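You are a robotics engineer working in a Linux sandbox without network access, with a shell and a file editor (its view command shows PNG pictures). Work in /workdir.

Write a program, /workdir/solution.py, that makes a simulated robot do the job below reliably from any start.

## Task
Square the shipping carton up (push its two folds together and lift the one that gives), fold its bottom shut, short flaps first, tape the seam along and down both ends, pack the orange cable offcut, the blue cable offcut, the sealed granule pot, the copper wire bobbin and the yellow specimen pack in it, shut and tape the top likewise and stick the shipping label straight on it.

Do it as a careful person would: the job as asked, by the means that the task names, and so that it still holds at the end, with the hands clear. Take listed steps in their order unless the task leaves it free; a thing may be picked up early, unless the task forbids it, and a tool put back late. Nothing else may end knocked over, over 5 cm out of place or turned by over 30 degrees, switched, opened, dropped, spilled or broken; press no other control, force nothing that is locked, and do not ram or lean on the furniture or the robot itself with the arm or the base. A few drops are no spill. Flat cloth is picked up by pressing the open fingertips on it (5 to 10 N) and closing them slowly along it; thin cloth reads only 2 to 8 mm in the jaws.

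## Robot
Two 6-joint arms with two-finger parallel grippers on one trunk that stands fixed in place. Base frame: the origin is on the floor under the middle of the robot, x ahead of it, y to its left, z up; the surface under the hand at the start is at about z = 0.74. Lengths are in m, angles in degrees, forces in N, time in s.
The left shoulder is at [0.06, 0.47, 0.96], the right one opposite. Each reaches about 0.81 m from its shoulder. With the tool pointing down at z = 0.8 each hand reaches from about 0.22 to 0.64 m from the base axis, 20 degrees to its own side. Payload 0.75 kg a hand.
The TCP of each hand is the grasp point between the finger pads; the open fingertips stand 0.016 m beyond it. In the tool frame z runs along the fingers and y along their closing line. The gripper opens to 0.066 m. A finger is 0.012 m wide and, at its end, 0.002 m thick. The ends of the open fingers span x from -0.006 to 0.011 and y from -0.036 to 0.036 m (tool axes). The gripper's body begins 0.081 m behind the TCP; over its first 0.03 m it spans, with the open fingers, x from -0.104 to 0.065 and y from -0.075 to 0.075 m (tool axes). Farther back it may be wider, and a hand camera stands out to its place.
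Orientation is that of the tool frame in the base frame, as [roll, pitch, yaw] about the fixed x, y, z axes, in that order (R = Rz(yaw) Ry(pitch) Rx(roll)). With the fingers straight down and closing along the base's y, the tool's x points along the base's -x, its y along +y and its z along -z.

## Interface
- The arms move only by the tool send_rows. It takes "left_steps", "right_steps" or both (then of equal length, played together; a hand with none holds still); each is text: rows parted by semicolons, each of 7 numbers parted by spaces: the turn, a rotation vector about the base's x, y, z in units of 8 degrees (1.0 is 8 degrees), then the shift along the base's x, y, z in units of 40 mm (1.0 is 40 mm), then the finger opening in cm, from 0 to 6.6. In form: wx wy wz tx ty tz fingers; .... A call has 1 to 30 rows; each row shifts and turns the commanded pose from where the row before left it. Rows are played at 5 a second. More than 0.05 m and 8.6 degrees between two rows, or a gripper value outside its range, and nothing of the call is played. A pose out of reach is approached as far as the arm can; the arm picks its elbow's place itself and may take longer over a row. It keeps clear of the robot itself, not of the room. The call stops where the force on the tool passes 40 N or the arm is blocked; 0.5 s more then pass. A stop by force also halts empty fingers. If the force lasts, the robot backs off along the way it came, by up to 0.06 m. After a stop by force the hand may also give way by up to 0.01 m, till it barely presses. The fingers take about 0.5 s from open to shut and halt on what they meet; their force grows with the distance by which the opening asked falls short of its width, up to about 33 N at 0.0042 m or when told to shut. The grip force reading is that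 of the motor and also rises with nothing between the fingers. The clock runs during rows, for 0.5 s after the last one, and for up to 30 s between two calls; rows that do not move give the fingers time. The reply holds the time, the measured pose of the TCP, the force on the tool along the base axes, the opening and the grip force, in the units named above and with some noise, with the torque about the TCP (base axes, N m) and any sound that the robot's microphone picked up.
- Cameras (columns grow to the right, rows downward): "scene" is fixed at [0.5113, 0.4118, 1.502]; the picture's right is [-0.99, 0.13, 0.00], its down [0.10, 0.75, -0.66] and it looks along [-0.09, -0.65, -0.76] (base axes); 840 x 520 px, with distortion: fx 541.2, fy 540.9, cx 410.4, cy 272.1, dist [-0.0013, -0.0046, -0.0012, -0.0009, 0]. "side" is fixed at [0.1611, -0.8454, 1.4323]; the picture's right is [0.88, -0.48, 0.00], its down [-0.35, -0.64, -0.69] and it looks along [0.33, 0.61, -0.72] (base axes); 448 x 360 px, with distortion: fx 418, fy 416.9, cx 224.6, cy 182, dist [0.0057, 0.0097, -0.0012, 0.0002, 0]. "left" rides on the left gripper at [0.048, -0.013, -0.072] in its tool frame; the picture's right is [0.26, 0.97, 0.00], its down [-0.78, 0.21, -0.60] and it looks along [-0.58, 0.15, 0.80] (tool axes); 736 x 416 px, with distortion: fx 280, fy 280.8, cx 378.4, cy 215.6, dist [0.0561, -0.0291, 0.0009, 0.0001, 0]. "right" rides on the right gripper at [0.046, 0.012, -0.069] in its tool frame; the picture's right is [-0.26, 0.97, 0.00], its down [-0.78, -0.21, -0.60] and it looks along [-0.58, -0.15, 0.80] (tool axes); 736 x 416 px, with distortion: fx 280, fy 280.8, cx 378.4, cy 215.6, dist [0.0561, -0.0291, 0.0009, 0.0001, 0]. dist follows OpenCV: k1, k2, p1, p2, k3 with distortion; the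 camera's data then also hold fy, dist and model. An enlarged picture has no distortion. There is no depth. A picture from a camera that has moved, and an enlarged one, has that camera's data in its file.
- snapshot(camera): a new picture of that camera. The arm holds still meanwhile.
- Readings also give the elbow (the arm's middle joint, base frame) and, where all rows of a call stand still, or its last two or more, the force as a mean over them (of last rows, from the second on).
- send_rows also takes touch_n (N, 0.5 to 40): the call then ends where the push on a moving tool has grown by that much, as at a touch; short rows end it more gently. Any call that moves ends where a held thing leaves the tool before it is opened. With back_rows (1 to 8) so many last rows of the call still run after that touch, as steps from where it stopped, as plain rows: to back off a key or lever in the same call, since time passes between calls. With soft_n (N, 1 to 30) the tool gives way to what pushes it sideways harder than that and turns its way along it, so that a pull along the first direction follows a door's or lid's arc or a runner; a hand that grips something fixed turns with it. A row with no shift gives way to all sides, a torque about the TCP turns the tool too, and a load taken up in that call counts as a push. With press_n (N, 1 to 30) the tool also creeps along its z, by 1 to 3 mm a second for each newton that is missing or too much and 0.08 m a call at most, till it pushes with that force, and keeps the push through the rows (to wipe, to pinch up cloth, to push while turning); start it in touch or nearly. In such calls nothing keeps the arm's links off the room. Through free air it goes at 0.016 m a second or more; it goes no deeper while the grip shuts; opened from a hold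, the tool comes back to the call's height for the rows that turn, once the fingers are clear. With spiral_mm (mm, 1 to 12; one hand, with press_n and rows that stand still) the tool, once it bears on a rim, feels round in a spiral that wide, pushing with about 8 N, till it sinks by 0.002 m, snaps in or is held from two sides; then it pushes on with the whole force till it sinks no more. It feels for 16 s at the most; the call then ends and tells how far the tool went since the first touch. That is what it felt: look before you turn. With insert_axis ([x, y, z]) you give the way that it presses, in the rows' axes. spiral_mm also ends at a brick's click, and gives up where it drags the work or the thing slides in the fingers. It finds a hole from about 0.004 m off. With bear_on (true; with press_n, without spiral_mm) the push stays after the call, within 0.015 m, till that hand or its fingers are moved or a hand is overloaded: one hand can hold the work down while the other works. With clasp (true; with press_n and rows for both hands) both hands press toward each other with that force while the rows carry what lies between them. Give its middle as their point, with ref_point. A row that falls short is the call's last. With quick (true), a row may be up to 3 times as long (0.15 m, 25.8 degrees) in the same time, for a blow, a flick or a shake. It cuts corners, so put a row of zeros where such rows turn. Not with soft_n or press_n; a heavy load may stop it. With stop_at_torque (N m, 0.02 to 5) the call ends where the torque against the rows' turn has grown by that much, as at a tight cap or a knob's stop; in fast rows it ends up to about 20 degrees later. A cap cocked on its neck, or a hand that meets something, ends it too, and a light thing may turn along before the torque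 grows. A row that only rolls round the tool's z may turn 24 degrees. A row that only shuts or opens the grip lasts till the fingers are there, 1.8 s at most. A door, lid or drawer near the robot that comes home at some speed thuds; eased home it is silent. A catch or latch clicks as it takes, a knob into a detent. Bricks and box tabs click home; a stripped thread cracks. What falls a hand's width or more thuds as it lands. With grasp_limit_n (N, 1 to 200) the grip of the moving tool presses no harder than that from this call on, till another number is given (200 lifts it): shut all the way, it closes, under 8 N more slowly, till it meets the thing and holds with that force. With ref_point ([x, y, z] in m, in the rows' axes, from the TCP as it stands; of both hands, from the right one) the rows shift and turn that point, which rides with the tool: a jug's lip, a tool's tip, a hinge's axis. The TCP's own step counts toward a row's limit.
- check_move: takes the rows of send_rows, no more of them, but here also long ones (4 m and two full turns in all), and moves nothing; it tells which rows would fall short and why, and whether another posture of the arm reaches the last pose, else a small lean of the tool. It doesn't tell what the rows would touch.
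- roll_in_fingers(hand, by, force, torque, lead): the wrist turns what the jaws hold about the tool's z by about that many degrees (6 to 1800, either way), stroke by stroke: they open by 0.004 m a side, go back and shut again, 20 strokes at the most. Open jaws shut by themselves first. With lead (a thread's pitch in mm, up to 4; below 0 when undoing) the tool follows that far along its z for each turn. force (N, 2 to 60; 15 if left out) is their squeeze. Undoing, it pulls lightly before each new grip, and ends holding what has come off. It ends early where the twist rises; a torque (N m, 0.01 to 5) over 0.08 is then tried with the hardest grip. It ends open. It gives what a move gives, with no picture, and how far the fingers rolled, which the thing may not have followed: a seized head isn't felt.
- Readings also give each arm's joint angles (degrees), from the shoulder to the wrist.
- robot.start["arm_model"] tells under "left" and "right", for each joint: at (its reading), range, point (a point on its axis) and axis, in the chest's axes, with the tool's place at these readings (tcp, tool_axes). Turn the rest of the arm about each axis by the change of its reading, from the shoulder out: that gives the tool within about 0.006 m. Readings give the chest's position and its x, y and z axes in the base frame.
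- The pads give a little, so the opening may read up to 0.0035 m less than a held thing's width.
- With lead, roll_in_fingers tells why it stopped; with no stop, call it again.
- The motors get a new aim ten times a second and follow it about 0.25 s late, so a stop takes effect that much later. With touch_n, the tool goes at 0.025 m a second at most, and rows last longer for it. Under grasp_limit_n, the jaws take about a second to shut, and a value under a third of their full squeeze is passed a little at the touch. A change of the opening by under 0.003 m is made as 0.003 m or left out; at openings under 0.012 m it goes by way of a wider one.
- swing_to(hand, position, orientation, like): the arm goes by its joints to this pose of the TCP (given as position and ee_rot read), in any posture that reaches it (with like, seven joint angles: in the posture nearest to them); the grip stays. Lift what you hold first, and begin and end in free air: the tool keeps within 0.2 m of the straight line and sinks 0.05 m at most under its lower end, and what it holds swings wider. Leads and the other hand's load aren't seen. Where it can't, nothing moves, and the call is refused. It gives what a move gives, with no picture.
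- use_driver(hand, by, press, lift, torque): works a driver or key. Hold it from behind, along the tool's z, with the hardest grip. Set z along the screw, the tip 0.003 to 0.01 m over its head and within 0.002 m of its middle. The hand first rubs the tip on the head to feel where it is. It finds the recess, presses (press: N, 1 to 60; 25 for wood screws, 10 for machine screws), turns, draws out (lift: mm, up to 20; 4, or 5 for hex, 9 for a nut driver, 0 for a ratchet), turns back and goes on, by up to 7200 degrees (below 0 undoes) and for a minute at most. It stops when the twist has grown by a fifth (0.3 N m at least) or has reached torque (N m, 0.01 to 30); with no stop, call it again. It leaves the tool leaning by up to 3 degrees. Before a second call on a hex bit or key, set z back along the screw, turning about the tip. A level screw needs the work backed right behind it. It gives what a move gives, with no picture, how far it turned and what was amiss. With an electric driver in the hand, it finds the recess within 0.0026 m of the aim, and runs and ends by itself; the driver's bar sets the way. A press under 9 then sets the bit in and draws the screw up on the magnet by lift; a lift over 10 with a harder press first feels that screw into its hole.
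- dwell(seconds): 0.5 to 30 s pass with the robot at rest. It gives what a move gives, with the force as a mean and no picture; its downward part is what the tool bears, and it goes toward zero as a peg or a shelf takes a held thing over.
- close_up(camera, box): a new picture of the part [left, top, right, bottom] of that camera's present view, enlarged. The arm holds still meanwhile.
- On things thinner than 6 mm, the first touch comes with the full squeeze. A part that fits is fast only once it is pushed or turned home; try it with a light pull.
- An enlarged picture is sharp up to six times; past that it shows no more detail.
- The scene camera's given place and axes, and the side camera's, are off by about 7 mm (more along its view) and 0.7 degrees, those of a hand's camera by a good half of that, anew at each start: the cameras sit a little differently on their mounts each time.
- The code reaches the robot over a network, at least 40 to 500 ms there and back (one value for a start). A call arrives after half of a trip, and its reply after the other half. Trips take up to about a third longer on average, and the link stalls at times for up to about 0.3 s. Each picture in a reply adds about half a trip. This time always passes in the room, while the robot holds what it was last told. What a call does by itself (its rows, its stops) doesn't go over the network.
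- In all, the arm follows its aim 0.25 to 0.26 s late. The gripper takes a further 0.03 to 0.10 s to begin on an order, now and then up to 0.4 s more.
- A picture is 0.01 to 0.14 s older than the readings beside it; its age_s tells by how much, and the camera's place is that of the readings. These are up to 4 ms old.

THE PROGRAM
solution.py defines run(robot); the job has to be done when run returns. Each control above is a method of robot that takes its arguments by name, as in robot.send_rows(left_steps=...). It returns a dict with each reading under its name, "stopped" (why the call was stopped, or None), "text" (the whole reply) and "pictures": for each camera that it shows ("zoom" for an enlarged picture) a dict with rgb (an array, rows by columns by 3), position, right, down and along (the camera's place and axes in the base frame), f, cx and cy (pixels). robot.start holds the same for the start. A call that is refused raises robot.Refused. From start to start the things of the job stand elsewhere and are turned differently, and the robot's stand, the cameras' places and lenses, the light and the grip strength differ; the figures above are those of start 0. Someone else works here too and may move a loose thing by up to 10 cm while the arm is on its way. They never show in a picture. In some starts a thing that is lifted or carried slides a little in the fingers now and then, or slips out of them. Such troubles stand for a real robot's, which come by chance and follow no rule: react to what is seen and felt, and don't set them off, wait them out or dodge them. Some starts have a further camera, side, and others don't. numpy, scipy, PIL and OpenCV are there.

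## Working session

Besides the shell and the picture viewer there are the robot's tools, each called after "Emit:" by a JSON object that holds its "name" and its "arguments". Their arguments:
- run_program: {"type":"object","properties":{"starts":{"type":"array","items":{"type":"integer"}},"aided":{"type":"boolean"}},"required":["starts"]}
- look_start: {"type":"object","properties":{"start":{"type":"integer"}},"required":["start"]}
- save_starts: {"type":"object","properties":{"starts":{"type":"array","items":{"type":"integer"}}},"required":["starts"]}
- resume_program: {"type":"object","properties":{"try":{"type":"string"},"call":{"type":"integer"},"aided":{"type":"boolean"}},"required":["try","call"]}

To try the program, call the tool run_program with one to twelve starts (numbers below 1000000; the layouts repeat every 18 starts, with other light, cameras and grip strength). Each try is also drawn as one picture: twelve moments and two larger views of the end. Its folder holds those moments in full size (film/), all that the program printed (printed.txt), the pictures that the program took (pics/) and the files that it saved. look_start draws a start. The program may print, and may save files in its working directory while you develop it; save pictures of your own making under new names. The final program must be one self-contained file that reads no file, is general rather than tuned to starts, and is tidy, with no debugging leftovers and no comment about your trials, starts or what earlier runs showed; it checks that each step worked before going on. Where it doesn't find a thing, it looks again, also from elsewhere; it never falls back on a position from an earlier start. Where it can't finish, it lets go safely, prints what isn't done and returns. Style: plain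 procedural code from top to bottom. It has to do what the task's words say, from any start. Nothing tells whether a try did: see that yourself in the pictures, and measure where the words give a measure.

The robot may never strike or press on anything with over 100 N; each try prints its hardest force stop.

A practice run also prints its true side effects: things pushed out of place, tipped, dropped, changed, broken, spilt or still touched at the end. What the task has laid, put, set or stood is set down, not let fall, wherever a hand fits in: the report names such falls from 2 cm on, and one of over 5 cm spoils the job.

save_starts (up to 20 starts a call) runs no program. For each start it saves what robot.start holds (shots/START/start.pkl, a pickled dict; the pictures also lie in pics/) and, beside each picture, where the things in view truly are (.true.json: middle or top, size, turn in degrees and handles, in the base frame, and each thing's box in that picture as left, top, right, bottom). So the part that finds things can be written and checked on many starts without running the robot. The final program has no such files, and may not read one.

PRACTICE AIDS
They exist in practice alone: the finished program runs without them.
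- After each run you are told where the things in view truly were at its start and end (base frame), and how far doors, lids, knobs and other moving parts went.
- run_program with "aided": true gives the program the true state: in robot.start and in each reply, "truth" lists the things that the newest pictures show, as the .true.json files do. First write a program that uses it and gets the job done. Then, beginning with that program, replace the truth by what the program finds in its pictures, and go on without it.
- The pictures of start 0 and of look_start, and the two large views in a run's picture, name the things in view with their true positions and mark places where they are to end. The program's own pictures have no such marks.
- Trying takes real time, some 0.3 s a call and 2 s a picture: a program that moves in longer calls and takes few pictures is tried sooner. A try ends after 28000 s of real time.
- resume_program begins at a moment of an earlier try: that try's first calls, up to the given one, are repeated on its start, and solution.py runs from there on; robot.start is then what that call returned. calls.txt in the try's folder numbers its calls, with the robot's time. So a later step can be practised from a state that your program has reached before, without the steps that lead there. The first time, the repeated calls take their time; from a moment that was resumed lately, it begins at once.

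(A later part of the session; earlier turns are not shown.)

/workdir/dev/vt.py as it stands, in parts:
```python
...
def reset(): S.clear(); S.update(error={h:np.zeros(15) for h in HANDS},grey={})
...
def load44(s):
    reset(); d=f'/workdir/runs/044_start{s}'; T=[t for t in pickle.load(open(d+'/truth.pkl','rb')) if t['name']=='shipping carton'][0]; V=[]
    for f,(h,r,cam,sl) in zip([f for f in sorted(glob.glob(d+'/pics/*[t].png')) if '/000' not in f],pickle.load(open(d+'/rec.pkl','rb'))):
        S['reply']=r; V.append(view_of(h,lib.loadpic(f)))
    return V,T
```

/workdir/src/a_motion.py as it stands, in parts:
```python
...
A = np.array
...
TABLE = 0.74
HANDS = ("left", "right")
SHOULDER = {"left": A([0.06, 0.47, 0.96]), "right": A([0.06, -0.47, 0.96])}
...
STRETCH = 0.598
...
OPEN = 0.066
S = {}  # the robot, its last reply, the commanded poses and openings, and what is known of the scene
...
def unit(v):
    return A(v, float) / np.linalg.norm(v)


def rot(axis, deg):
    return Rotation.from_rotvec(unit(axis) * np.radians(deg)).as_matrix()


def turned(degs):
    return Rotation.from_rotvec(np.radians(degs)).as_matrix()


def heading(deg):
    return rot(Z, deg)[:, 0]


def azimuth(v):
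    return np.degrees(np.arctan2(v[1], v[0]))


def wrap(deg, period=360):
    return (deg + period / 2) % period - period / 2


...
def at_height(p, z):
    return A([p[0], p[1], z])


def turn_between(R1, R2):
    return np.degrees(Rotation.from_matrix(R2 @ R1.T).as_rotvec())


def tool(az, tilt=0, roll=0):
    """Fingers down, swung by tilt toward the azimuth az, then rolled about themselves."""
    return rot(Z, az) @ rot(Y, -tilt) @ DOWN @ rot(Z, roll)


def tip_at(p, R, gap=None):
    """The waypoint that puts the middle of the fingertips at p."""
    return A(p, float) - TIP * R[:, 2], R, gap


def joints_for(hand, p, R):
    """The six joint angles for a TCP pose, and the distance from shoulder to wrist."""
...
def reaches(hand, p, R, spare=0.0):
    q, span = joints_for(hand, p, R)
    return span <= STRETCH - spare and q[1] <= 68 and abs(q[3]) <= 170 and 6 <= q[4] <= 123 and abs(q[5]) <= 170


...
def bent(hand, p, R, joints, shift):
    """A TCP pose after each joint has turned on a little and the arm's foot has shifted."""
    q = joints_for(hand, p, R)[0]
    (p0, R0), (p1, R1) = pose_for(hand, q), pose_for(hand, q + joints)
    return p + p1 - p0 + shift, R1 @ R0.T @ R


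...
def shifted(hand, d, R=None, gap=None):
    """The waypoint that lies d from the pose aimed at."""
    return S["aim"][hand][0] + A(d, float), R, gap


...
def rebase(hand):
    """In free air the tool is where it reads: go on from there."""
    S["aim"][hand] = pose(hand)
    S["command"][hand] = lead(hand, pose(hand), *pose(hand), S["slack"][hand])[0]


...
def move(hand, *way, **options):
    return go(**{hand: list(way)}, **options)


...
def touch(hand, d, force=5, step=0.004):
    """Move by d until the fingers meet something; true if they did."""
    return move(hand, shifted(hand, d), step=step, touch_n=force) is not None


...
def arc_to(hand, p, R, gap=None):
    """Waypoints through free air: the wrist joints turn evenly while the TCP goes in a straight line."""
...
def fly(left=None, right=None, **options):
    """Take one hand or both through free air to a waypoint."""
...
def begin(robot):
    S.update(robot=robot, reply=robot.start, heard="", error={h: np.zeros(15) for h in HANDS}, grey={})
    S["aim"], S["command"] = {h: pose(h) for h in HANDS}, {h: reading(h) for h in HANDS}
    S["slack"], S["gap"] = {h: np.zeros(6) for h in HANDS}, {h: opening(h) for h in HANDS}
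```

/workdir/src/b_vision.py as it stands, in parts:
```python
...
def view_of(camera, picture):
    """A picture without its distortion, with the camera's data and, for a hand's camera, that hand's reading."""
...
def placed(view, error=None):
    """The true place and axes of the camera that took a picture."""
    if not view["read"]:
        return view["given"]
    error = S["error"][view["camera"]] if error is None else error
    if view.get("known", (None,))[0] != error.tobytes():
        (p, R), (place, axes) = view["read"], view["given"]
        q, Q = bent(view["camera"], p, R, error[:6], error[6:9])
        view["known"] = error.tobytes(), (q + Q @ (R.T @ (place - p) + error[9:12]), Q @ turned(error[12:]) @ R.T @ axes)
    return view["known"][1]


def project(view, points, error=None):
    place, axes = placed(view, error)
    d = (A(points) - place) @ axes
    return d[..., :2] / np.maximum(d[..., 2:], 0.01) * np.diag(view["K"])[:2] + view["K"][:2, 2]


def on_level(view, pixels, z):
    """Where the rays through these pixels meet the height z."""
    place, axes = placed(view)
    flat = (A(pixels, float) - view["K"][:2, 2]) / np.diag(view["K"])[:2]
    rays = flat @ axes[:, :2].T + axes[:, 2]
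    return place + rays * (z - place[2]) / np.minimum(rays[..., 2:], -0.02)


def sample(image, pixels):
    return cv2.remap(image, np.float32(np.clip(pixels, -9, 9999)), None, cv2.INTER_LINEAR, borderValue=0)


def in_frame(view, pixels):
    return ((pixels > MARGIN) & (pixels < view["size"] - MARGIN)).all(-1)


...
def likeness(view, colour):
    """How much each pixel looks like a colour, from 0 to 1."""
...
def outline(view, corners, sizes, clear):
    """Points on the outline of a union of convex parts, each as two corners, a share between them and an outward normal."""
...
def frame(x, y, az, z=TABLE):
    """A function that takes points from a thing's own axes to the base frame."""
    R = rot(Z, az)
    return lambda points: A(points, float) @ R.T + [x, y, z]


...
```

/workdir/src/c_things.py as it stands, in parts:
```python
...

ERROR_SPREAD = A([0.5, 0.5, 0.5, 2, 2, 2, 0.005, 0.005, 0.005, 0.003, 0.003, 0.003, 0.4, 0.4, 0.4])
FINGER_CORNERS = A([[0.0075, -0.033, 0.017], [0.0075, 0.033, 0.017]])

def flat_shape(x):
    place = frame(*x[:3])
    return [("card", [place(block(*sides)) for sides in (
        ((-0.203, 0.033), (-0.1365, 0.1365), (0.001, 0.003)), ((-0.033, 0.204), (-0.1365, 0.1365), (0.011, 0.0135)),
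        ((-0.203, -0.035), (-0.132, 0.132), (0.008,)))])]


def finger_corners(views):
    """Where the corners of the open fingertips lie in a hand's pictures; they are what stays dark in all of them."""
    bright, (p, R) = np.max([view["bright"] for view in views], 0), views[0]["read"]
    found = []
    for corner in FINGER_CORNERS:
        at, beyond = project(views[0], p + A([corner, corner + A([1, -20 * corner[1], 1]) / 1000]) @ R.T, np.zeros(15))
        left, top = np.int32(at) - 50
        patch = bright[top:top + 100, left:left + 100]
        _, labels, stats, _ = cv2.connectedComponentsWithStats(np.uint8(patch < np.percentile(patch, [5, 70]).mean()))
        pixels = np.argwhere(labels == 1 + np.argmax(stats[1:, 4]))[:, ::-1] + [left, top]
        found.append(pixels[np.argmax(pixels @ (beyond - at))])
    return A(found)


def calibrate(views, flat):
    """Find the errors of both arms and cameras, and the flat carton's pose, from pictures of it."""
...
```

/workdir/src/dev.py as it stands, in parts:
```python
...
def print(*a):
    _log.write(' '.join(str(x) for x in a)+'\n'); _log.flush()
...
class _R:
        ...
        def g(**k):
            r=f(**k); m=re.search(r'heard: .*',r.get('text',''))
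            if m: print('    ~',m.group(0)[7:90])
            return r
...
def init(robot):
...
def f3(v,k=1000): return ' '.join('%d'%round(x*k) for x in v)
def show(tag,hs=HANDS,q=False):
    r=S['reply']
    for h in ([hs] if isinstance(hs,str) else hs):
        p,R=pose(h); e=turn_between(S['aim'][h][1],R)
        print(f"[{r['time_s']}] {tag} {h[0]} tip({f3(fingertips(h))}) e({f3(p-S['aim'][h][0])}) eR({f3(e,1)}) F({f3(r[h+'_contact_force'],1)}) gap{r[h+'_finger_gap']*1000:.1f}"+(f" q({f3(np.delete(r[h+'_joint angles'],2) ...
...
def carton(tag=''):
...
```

View /tmp/a.png

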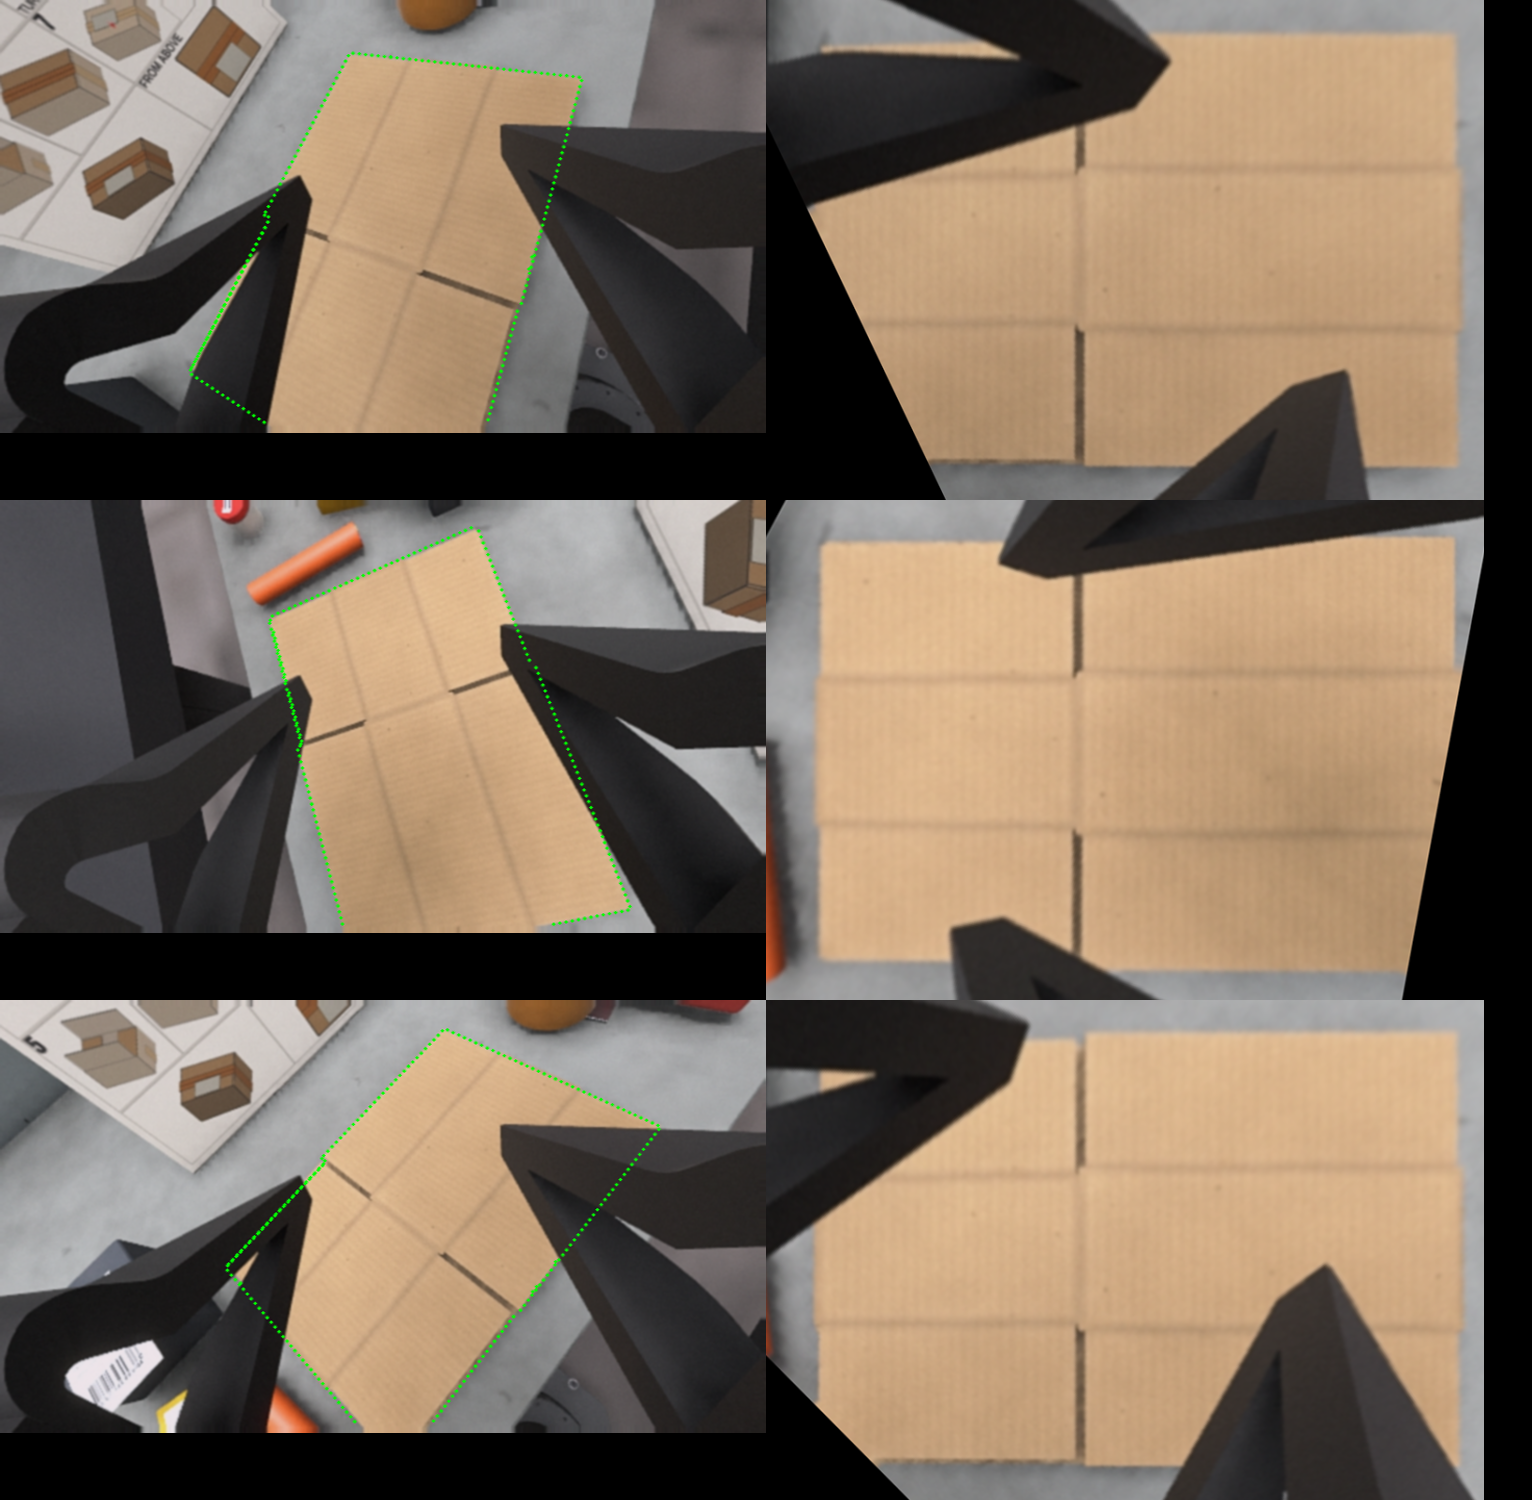

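```bash
cd /workdir && python3 - <<'E'
s=open('src/b_vision.py').read()
s=s.replace("(q + Q @ (R.T @ (place - p) + error[9:12]), Q @ turned(error[12:]) @ R.T @ axes)","(q + Q @ R.T @ (place - p + axes @ error[9:12]), Q @ R.T @ axes @ turned(error[12:]))")
open('src/b_vision.py','w').write(s)
s=open('src/c_things.py').read()
s=s.replace("0.005, 0.005, 0.005, 0.003, 0.003, 0.003, 0.4, 0.4, 0.4]","0.004, 0.004, 0.004, 0.002, 0.002, 0.006, 0.35, 0.35, 0.35]")
a=s.index('def flat_shape'); b=s.index('def finger_corners')
s=s[:a]+'''def flat_shape(x):
    place = frame(*x[:3])
    panels = ((-0.2025, -0.0375, 0.1325, 0.0075, 0.0135), (-0.0325, 0.2025, 0.1365, 0.0135, 0.0135), (0.0375, 0.2025, 0.132, 0.003, 0.008),
              (-0.2025, 0.0325, 0.1345, 0.002, 0.002), (-0.2055, 0.2055, 0.049, 0.005, 0.012))
    return [("card", [place([(a, -t, za), (a, t, za), (b, t, zb), (b, -t, zb)]) for a, b, t, za, zb in panels])]


'''+s[b:]
open('src/c_things.py','w').write(s)
E
cat > /tmp/t.py <<'E'
exec(open('/workdir/dev/vt.py').read())
for s in(14,3,6):
    V,T=load44(s); m=A(T['centre'])+heading(T['yaw'])*0.085; t=time.time()
    x,err,ag=calibrate(V,[m[0]+0.01,m[1]-0.01,T['yaw']+3]); S['error']=err
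    print(s,'%.1fs'%(time.time()-t),(x-[m[0],m[1],T['yaw']])*[1e3,1e3,1],(ag[:,0]/ag[:,1]*100).astype(int))
    for h in HANDS: print('  ',h,err[h]*np.r_[[1]*6,[1e3]*6,[1]*3])
    if s==6: pickle.dump({h:([{k:v[k] for k in('K','size','given','read','camera')} for v in V if v['camera']==h][0],np.max([v['bright'] for v in V if v['camera']==h],0)>0.45) for h in HANDS},open('/tmp/cams.pkl','wb'))
E
python3 /tmp/t.py
cat > dev/design.py <<'E'
exec(open('/workdir/dev/vt.py').read()); reset()
C=pickle.load(open('/tmp/cams.pkl','rb')); rng=np.random.default_rng(0)
def virt(h,p,R):
    v=dict(C[h][0]); p0,R0=v['read']; v['given']=(p+R@R0.T@(v['given'][0]-p0),R@R0.T@v['given'][1]); v['read']=(p,R); return v
FL=[(0.45,-0.36,-110),(0.36,-0.17,-89),(0.27,-0.32,-84),(0.42,-0.28,-75)]
def info(h,p,R,fl):
    v=virt(h,p,R); pts=lambda x:np.concatenate(flat_shape(x)[0][1]); c=project(v,pts(fl))
    if ((pts(fl)-v['given'][0])@v['given'][1][:,2]).min()<0.06: return np.zeros((18,18)),0
    i,j,t,P,n=outline(v,c,[4]*5,2.5); k=C[h][1][P[:,1].astype(int),P[:,0].astype(int)]&(on_level(v,P,0.745)[:,0]>0.2); i,j,t,n=i[k],j[k],t[k],n[k]
    sp=np.r_[0.004,0.004,0.5,ERROR_SPREAD]; f=lambda x:(lambda c:((c[i]*(1-t)+c[j]*t)*n).sum(1))(project(v,pts(fl+x[:3]),x[3:])); f0=f(np.zeros(18))
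    J=np.stack([(f(d)-f0)/0.01 for d in np.diag(sp)*0.01],1); return J.T@J*0.05,k.sum()
WORK={'left':[((0.35,0.1,0.76),tool(0)),((0.5,0.3,0.76),tool(60)),((0.33,0.03,0.76),tool(-60)),((0.36,-0.08,0.87),tool(-90,80,90)),((0.35,-0.12,0.93),tool(-47,48)),((0.5,0.0,0.81),tool(-30,70,90))],
 'right':[((0.33,0.03,0.76),tool(60)),((0.36,-0.25,0.76),tool(90)),((0.36,-0.35,0.87),tool(90,80,90)),((0.45,-0.6,0.76),tool(0,25,180)),((0.3,-0.25,1.05),tool(43,38,180)),((0.2,-0.15,0.95),tool(90,80,-50)),((0.42,-0.4,0.95),tool(100,75,60))]}
for h in HANDS:
    G=[]
    for p,R in WORK[h]:
        p=A(p); f=lambda e:(lambda q,Q:np.r_[q*1e3,turn_between(R,Q)*(3 if h=='right' else 1.5)])(*bent(h,p,R,e[:6],e[6:9])); f0=f(np.zeros(15))
        G.append(np.c_[np.zeros((6,3)),np.stack([(f(d)-f0)/0.01 for d in np.diag(ERROR_SPREAD)*0.01],1)])
    G=np.concatenate(G); v=C[h][0]; g=lambda e:project(v,v['read'][0]+FINGER_CORNERS@v['read'][1].T,np.r_[np.zeros(9),e[9:]]).ravel()/2
    F=np.c_[np.zeros((4,3)),np.stack([(g(d)-g(np.zeros(15)))/0.01 for d in np.diag(ERROR_SPREAD)*0.01],1)]; H0=np.eye(18)+F.T@F+np.diag([9,9,9]+[0]*15)
    cand=[]
    while len(cand)<500:
        par=(rng.integers(-12,12)*15,rng.integers(0,6)*10,rng.choice([0,180,90,-90])); R=tool(*par)
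        p=A([rng.integers(5,10)*0.05,(rng.integers(1,7) if h=='left' else -rng.integers(3,14))*0.05,rng.integers(20,24)*0.05]); q=joints_for(h,p,R)[0]
        if not reaches(h,p,R,0.025) or q[4]<25 or abs(q[5])>150 or abs(q[3])>100 or q[1]<-35 or (p-0.2*R[:,2])[0]>0.52: continue
        I=[info(h,p,R,A(fl)) for fl in FL]
        if min(n for _,n in I)>40: cand.append((p,par,[i for i,_ in I],q,[n for _,n in I]))
    cost=lambda L:np.sqrt(np.mean([np.trace(G@np.linalg.solve(H0+sum(c[2][k] for c in L),G.T))/len(WORK[h]) for k in range(4)]))
    for n in(3,4,5):
        L=[cand[k] for k in range(n)]
        for it in range(3*n): L[it%n]=min(cand,key=lambda c:cost(L[:it%n]+[c]+L[it%n+1:]))
        print(h,n,'%.2f'%cost(L))
        for c in sorted(L,key=lambda c:c[3][5]): print('    ',c[0],[int(v) for v in c[1]],c[3].round(),[int(v) for v in c[4]])
    print(cost(cand[:100]))
E
python3 dev/design.py
```

```text
14 2.7s [4.35 3.06 0.92] [81 86 93 94 80 99 87 92 94 96 83 98 90 92 89 75 94 90 83 93 79 89 92 85 94 95 88 84]
   left [ 0.24  0.12 -0.08  0.78  1.41 -3.56  3.97 -0.66  0.82 -3.    2.01 12.87 -0.08 -0.19 -0.23]
   right [ 0.76  0.39 -0.37 -1.02 -2.13 -2.49 -3.83  0.55  1.6   1.49  0.24  1.95 -0.64 -0.05 -0.09]
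3 2.7s [ 1.24 -1.05 -0.38] [85 83 95 94 97 97 86 97 99 97 90 79 69 80 82 93 97 86 91 73 93 92 68 87 96 87 94 97]
   left [-0.5  -0.04  0.06  2.28 -0.11  1.24 -0.04 -2.37 -0.82  3.15  0.38 -3.32 -0.37  0.36  0.18]
   right [ 0.47  0.19 -0.43 -2.29  0.6  -2.53  0.14  2.29 -0.53  0.95 -0.96  3.66  0.56  0.08 -0.06]
6 2.7s [-1.67 -4.02  0.38] [85 96 97 96 92 88 87 87 96 97 92 98 95 78 87 96 97 96 72 78 90 89 93 47 93 92 86 93]
   left [-0.29 -0.19 -0.51 -0.25  0.18 -1.15  0.43 -0.29 -0.99  0.67  0.1  -3.94 -0.2   0.23  0.03]
   right [ 0.4   0.13 -0.22 -2.29  0.46  0.09 -0.31  0.24  0.21 -3.1   2.79  2.72 -0.55 -0.25 -0.07]
left 3 1.70
     [0.35 0.2  1.  ] [-120, 20, 180] [-33.   7.  96. -20.  77. -89.] [172, 133, 142, 177]
     [0.25 0.15 1.1 ] [-15, 40, 0] [-77. -12. 105.  37.  71. -69.] [172, 133, 142, 177]
     [0.45 0.3  1.  ] [-60, 50, -90] [ -7.  -2. 119. -59.  46.  -0.] [172, 133, 142, 177]
left 4 1.20
     [0.35 0.2  1.  ] [-120, 20, 180] [-33.   7.  96. -20.  77. -89.] [172, 133, 142, 177]
     [0.25 0.15 1.1 ] [-15, 40, 0] [-77. -12. 105.  37.  71. -69.] [172, 133, 142, 177]
     [0.45 0.3  1.  ] [-60, 50, -90] [ -7.  -2. 119. -59.  46.  -0.] [172, 133, 142, 177]
     [0.25 0.25 1.  ] [120, 50, 180] [-53.  20.  89.   6. 121.   8.] [172, 133, 142, 177]
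left 5 0.93
     [0.25 0.2  1.05] [-15, 40, 0] [-74. -20. 122.  39.  62. -73.] [172, 133, 142, 177]
     [0.45 0.3  1.05] [-150, 20, 180] [-17.  23.  63. -15. 108. -50.] [172, 133, 142, 177]
     [0.25 0.25 1.  ] [120, 50, 180] [-53.  20.  89.   6. 121.   8.] [172, 133, 142, 177]
     [0.25 0.3  1.  ] [-135, 50, 0] [-12.  -4. 121. -40.  95. 131.] [172, 133, 142, 177]
     [0.25 0.05 1.  ] [-30, 10, 180] [-68.  15.  82.   6.  75. 140.] [172, 133, 142, 177]
0.5559656521197716
right 3 2.06
     [ 0.35 -0.6   1.  ] [-75, 50, 180] [  4. -14. 131. -56.  65. -75.] [166, 91, 129, 161]
     [ 0.3 -0.5  1.1] [105, 40, -90] [-29.  -9. 101.  30. 115. 142.] [166, 91, 129, 161]
     [ 0.35 -0.25  1.  ] [150, 20, -90] [ 28.   8.  93.  17.  89. 146.] [166, 91, 129, 161]
right 4 1.70
     [ 0.3 -0.6  1.1] [60, 50, 0] [ -58.   -9.  106.   45.  106. -114.] [166, 91, 129, 161]
     [ 0.25 -0.6   1.  ] [-135, 50, 180] [ -4.  -5. 122. -36.  99. -43.] [166, 91, 129, 161]
     [ 0.25 -0.55  1.1 ] [-135, 0, 0] [-23. -28. 109.   0.  99. 112.] [166, 91, 129, 161]
     [ 0.35 -0.25  1.  ] [150, 20, -90] [ 28.   8.  93.  17.  89. 146.] [166, 91, 129, 161]
right 5 1.46
     [ 0.25 -0.15  1.  ] [-60, 40, 90] [  74.   20.   84.  -29.  105. -137.] [166, 91, 129, 161]
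     [ 0.25 -0.6   1.  ] [-135, 50, 180] [ -4.  -5. 122. -36.  99. -43.] [166, 91, 129, 161]
     [ 0.35 -0.3   1.  ] [15, 10, 0] [ 32.  -9. 112.  -3.  67.  18.] [166, 91, 129, 161]
     [ 0.25 -0.55  1.1 ] [-135, 0, 0] [-23. -28. 109.   0.  99. 112.] [166, 91, 129, 161]
     [ 0.35 -0.25  1.  ] [150, 20, -90] [ 28.   8.  93.  17.  89. 146.] [166, 91, 129, 161]
0.782821581688964
```

```bash
cd /workdir && sed -i "s/v=dict(C\[h\]\[0\]); p0/v=dict(C[h][0]); v.pop('known',0); p0/; s/for n in(3,4,5)/for n in(4,5)/; s/min(n for _,n in I)>40/min(n for _,n in I)>60/" dev/design.py && python3 dev/design.py
```

```text
left 4 2.69
     [0.4  0.05 1.  ] [-120, 20, -90] [-44.  35.  52. -19.  88. -14.] [128, 135, 91, 126]
     [0.25 0.05 1.1 ] [15, 20, 180] [-74.  21.  56.  20. 102.  95.] [152, 154, 109, 172]
     [0.35 0.1  1.  ] [-30, 50, 180] [-62.   1. 115.  54.  30. 108.] [156, 184, 101, 140]
     [0.4 0.2 1. ] [-135, 50, 0] [-20.  26.  78. -45.  99. 117.] [117, 96, 75, 132]
left 5 2.57
     [0.4  0.05 1.  ] [-120, 20, -90] [-44.  35.  52. -19.  88. -14.] [128, 135, 91, 126]
     [0.25 0.05 1.  ] [15, 10, 180] [-70.  20.  75.  10.  84.  94.] [81, 119, 113, 109]
     [0.35 0.1  1.  ] [-30, 50, 180] [-62.   1. 115.  54.  30. 108.] [156, 184, 101, 140]
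     [0.25 0.05 1.15] [0, 30, 180] [-78.  17.  55.  30. 100. 109.] [155, 161, 109, 169]
     [0.4 0.2 1. ] [-135, 50, 0] [-20.  26.  78. -45.  99. 117.] [117, 96, 75, 132]
2.060746181169811
right 4 2.80
     [ 0.4  -0.25  1.  ] [-60, 40, 180] [ 50.  16.  89. -37.  91. -65.] [160, 115, 142, 216]
     [ 0.3  -0.15  1.  ] [75, 40, 90] [ 43. -10. 122.  34.  37.  37.] [119, 132, 72, 162]
     [ 0.3  -0.45  1.  ] [60, 50, 180] [-35. -25. 140.  52.  77.  67.] [163, 153, 139, 172]
     [ 0.4 -0.2  1. ] [150, 30, -90] [ 27.  25.  71.  25. 100. 148.] [67, 62, 88, 69]
right 5 2.60
     [ 0.35 -0.25  1.  ] [15, 50, 180] [  52.  -18.  135.  -57.   33. -102.] [159, 155, 106, 191]
     [ 0.4  -0.2   1.05] [-60, 50, 180] [ 57.  25.  70. -46. 107. -68.] [163, 110, 146, 223]
     [ 0.25 -0.45  1.  ] [90, 50, 90] [-35. -18. 135.  39.  96. -43.] [164, 147, 114, 151]
     [ 0.3  -0.65  1.  ] [30, 50, 180] [-67.  -9. 126.  51.  78.  64.] [145, 143, 121, 160]
     [ 0.4 -0.2  1. ] [150, 30, -90] [ 27.  25.  71.  25. 100. 148.] [67, 62, 88, 69]
2.159774459338461
```

```bash
cd /workdir && cat >> src/c_things.py <<'E'


# ---------------------------------------------------------------- finding things

def plan_grid(x, y, z, cell):
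    return np.mgrid[x[0]:x[1]:cell, y[0]:y[1]:cell, z:z + 1][..., 0].transpose(1, 2, 0)


def evidence(views, colour, grid):
    """For each point of a grid: 1 where the views show the colour, -1 where they show another, 0 where none can tell."""
    votes = []
    for view in views:
        pixels = project(view, grid)
        like = sample(likeness(view, colour), pixels)
        seen = in_frame(view, pixels) & (sample(S["fingers"].get(view["camera"], np.float32(view["bright"] < DARK)), pixels) < 0.5)
        votes.append((seen * (2 * like - 1), seen))
    total, count = np.sum(votes, 0)
    return np.float32(total / np.maximum(count, 1))


def best_patch(votes, grid, length, width, azimuths, rim):
    """Where a rectangle covers most votes with fewest in a rim around it: x, y, azimuth and a score of at most 1."""
    cell, best = grid[1, 0, 0] - grid[0, 0, 0], (-9,)
    half = int((np.hypot(length, width) / 2 + rim) / cell) + 1
    offsets = np.mgrid[-half:half + 1, -half:half + 1].transpose(1, 2, 0) * cell
    for az in azimuths:
        outside = (np.abs(offsets @ rot(Z, az)[:2, :2]) - [length / 2, width / 2]).max(2)
        inner, ring = outside <= 0, (outside > 0) & (outside < rim)
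        scores = cv2.filter2D(votes, -1, np.float32(0.7 * inner / inner.sum() - 0.3 * ring / ring.sum()), borderType=cv2.BORDER_CONSTANT)
        at = np.unravel_index(np.argmax(scores), scores.shape)
        best = max(best, (scores[at], *grid[at][:2], az))
    return A(best[1:]), best[0]


def find_flat(views):
    grid = plan_grid((0.1, 0.68), (-0.7, 0.2), TABLE + 0.008, 0.006)
    return best_patch(evidence(views, "card", grid), grid, 0.41, 0.27, range(-135, -44, 3), 0.03)
E
sed -i 's/grey={})/grey={}, fingers={})/' src/a_motion.py; sed -i 's/grey={})/grey={},fingers={})/' dev/vt.py
cat > src/d_survey.py <<'E'


# ---------------------------------------------------------------- the survey

REST = {"left": (A([0.27, 0.3, 1.08]), tool(0), OPEN), "right": (A([0.27, -0.55, 1.08]), tool(0), OPEN)}
LOOKOUTS = {
    "right": [((0.25, -0.33, 1.12), (0, 0, 0)), ((0.4, -0.25, 1), (-60, 40, 180)), ((0.3, -0.15, 1), (75, 40, 90)),
              ((0.4, -0.2, 1), (150, 30, -90)), ((0.3, -0.45, 1), (60, 50, 180)), ((0.36, -0.6, 1.1), (0, 0, 0))],
    "left": [((0.4, 0.24, 1.08), (0, 0, 0)), ((0.4, 0.05, 1), (-120, 20, -90)), ((0.4, 0.2, 1), (-135, 50, 0)),
             ((0.35, 0.1, 1), (-30, 50, 180)), ((0.25, 0.05, 1.1), (15, 20, 180)), ((0.25, 0.15, 1.1), (0, 0, 0))]}


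def look_from(hand, p, R):
    fly(**{hand: (A(p), R, OPEN)})
    return look(hand)


def look_around():
    views = []
    fly(**REST)
    for hand, lookouts in LOOKOUTS.items():
        views += [look_from(hand, p, tool(*angles)) for p, angles in lookouts]
        fly(**{hand: REST[hand]})
    return views
E
python3 - <<'E'
s=open('/workdir/src/dev.py').read()
s+='''
_looks=[]; _look=look; S_TRUTH={}
def look(camera):
    r=S['robot'].snapshot(camera=camera); v=view_of(camera,r['pictures'][camera])
    for t in r.get('truth',[]): S_TRUTH[t['name']]=t
    S['reply']={**S['reply'],'truth':r.get('truth',[])}
    _looks.append(dict(camera=camera,at=np.round(v['given'][0],4),reply={k:x for k,x in S['reply'].items() if k not in('pictures','text')},tag=S.get('tag',''),error=dict(S['error']),grey=dict(S['grey']),extra=copy.deepcopy({k:S[k] for k in('box','gun','flat') if k in S})))
    pickle.dump(_looks,open('looks.pkl','wb')); return v
'''
open('/workdir/src/dev.py','w').write(s)
E
cat > b.sh <<'E'
#!/bin/bash
# build an experiment: b.sh files...
cd /workdir; cat src/[a-z]_*.py src/dev.py "$@" > solution.py; python3 -m py_compile solution.py
E
cat > dev/e34.py <<'E'
def within_reach(hand, p, R, spare=0.02):
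    out = unit(at_height(p - SHOULDER[hand], 0))
    for lean in range(0, 61, 3):
        Q = rot(np.cross(out, Z), lean) @ R
        if joints_for(hand, p, Q)[1] <= STRETCH - spare: break
    return Q
def run(robot):
    init(robot); S['tag']='survey'; V=look_around(); x0,sc=find_flat(V); x,err,ag=calibrate(V,x0); S['error']=err
    for h in HANDS: rebase(h)
    t=S_TRUTH['shipping carton']; m=A(t['centre'])+heading(t['yaw'])*0.085
    print('flat',f3(x0[:2]-m[:2]),x0[2]-t['yaw'],'%.2f'%sc,'->',f3(x[:2]-m[:2]),'%.1f'%(x[2]-t['yaw']),f3(ag[:,0]/(ag[:,1]+1),100))
    for n in('orange cable offcut','blue cable offcut','sealed granule pot','copper wire bobbin','yellow specimen pack','shipping label'):
        t=S_TRUTH.get(n)
        if not t: print('no',n); continue
        c=A(t['centre']); out=azimuth(c-SHOULDER['left']); az=out if 'pot' in n or 'bob' in n else out+wrap(t['yaw']+90*('cable' not in n)-out,180)
        R=within_reach('left',c+Z*0.12,tool(az)); p=c-R[:,2]*0.13+R[:,0]*0.04; p[2]=max(p[2],0.9); S['tag']=n; look_from('left',p,R)
    fly(left=REST['left'])
    t=S_TRUTH.get('red tape gun')
    if t:
        c=A(t['centre']); S['tag']='gun'; look_from('right',at_height(c-X*0.1,0.98),tool(0)); look_from('right',at_height(c-X*0.03,0.95),tool(t['yaw'],25,180)); fly(right=REST['right'])
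    m=A([x[0],x[1],0.75]); R=tool(x[2]+90); fly(right=tip_at(m+Z*0.08,R,OPEN)); move('right',tip_at(m+Z*0.02,R)); touch('right',-Z*0.04); show('on flat','right'); move('right',shifted('right',-Z*0.005),step=0.005)
    turn=-10 if x[2]>-90 else 10
    move('right',shifted('right',Z*0,rot(Z,turn)@R),turn=2,hold=1); move('right',shifted('right',Z*0.15)); S['tag']='twisted'; look('right'); carton('%d by %d'%(x[2],turn))
    pickle.dump(S_TRUTH,open('truth.pkl','wb'))
E
./b.sh dev/e34.py && python3 - <<'E'
exec(open('/workdir/dev/vt.py').read()); exec(open('/workdir/src/d_survey.py').read())
for h,L in LOOKOUTS.items():
    S['aim']={h:REST[h][:2]}
    for p,a in L+[(REST[h][0],(0,0,0))]:
        w=arc_to(h,A(p),tool(*a)); Q=A([joints_for(h,*x[:2])[0] for x in w]); print(h,p,a,len(w),Q[-1].round(),'minq5 %d'%Q[:,4].min(),all(reaches(h,*x[:2]) for x in w),'maxstep %d'%np.abs(np.diff(Q,axis=0)).max()); S['aim'][h]=w[-1][:2]
E
```

```text
right (0.25, -0.33, 1.12) (0, 0, 0) 10 [ 36. -22. 101.  -0. 101.  36.] minq5 95 True maxstep 6
right (0.4, -0.25, 1) (-60, 40, 180) 17 [ 50.  16.  89. -37.  91. -65.] minq5 90 True maxstep 6
right (0.3, -0.15, 1) (75, 40, 90) 17 [ 43. -10. 122.  34.  37.  37.] minq5 37 True maxstep 6
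right (0.4, -0.2, 1) (150, 30, -90) 19 [ 27.  25.  71.  25. 100. 148.] minq5 40 True maxstep 6
right (0.3, -0.45, 1) (60, 50, 180) 14 [-35. -25. 140.  52.  77.  67.] minq5 76 True maxstep 7
right (0.36, -0.6, 1.1) (0, 0, 0) 16 [-23.  -6.  89.  -0.  97. -23.] minq5 78 True maxstep 5
right [ 0.27 -0.55  1.08] (0, 0, 0) 4 [-21. -25. 111.   0.  94. -21.] minq5 94 True maxstep 5
left (0.4, 0.24, 1.08) (0, 0, 0) 6 [-34.  10.  73.  -0.  97. -34.] minq5 92 True maxstep 6
left (0.4, 0.05, 1) (-120, 20, -90) 6 [-44.  35.  52. -19.  88. -14.] minq5 88 True maxstep 5
left (0.4, 0.2, 1) (-135, 50, 0) 22 [-20.  26.  78. -45.  99. 117.] minq5 88 True maxstep 6
left (0.35, 0.1, 1) (-30, 50, 180) 17 [-62.   1. 115.  54.  30. 108.] minq5 29 True maxstep 7
left (0.25, 0.05, 1.1) (15, 20, 180) 13 [-74.  21.  56.  20. 102.  95.] minq5 36 True maxstep 6
left (0.25, 0.15, 1.1) (0, 0, 0) 26 [-59.   3.  79.   0.  98. -59.] minq5 98 True maxstep 6
left [0.27 0.3  1.08] (0, 0, 0) 5 [-39. -17. 104.   0.  93. -39.] minq5 92 True maxstep 5
```

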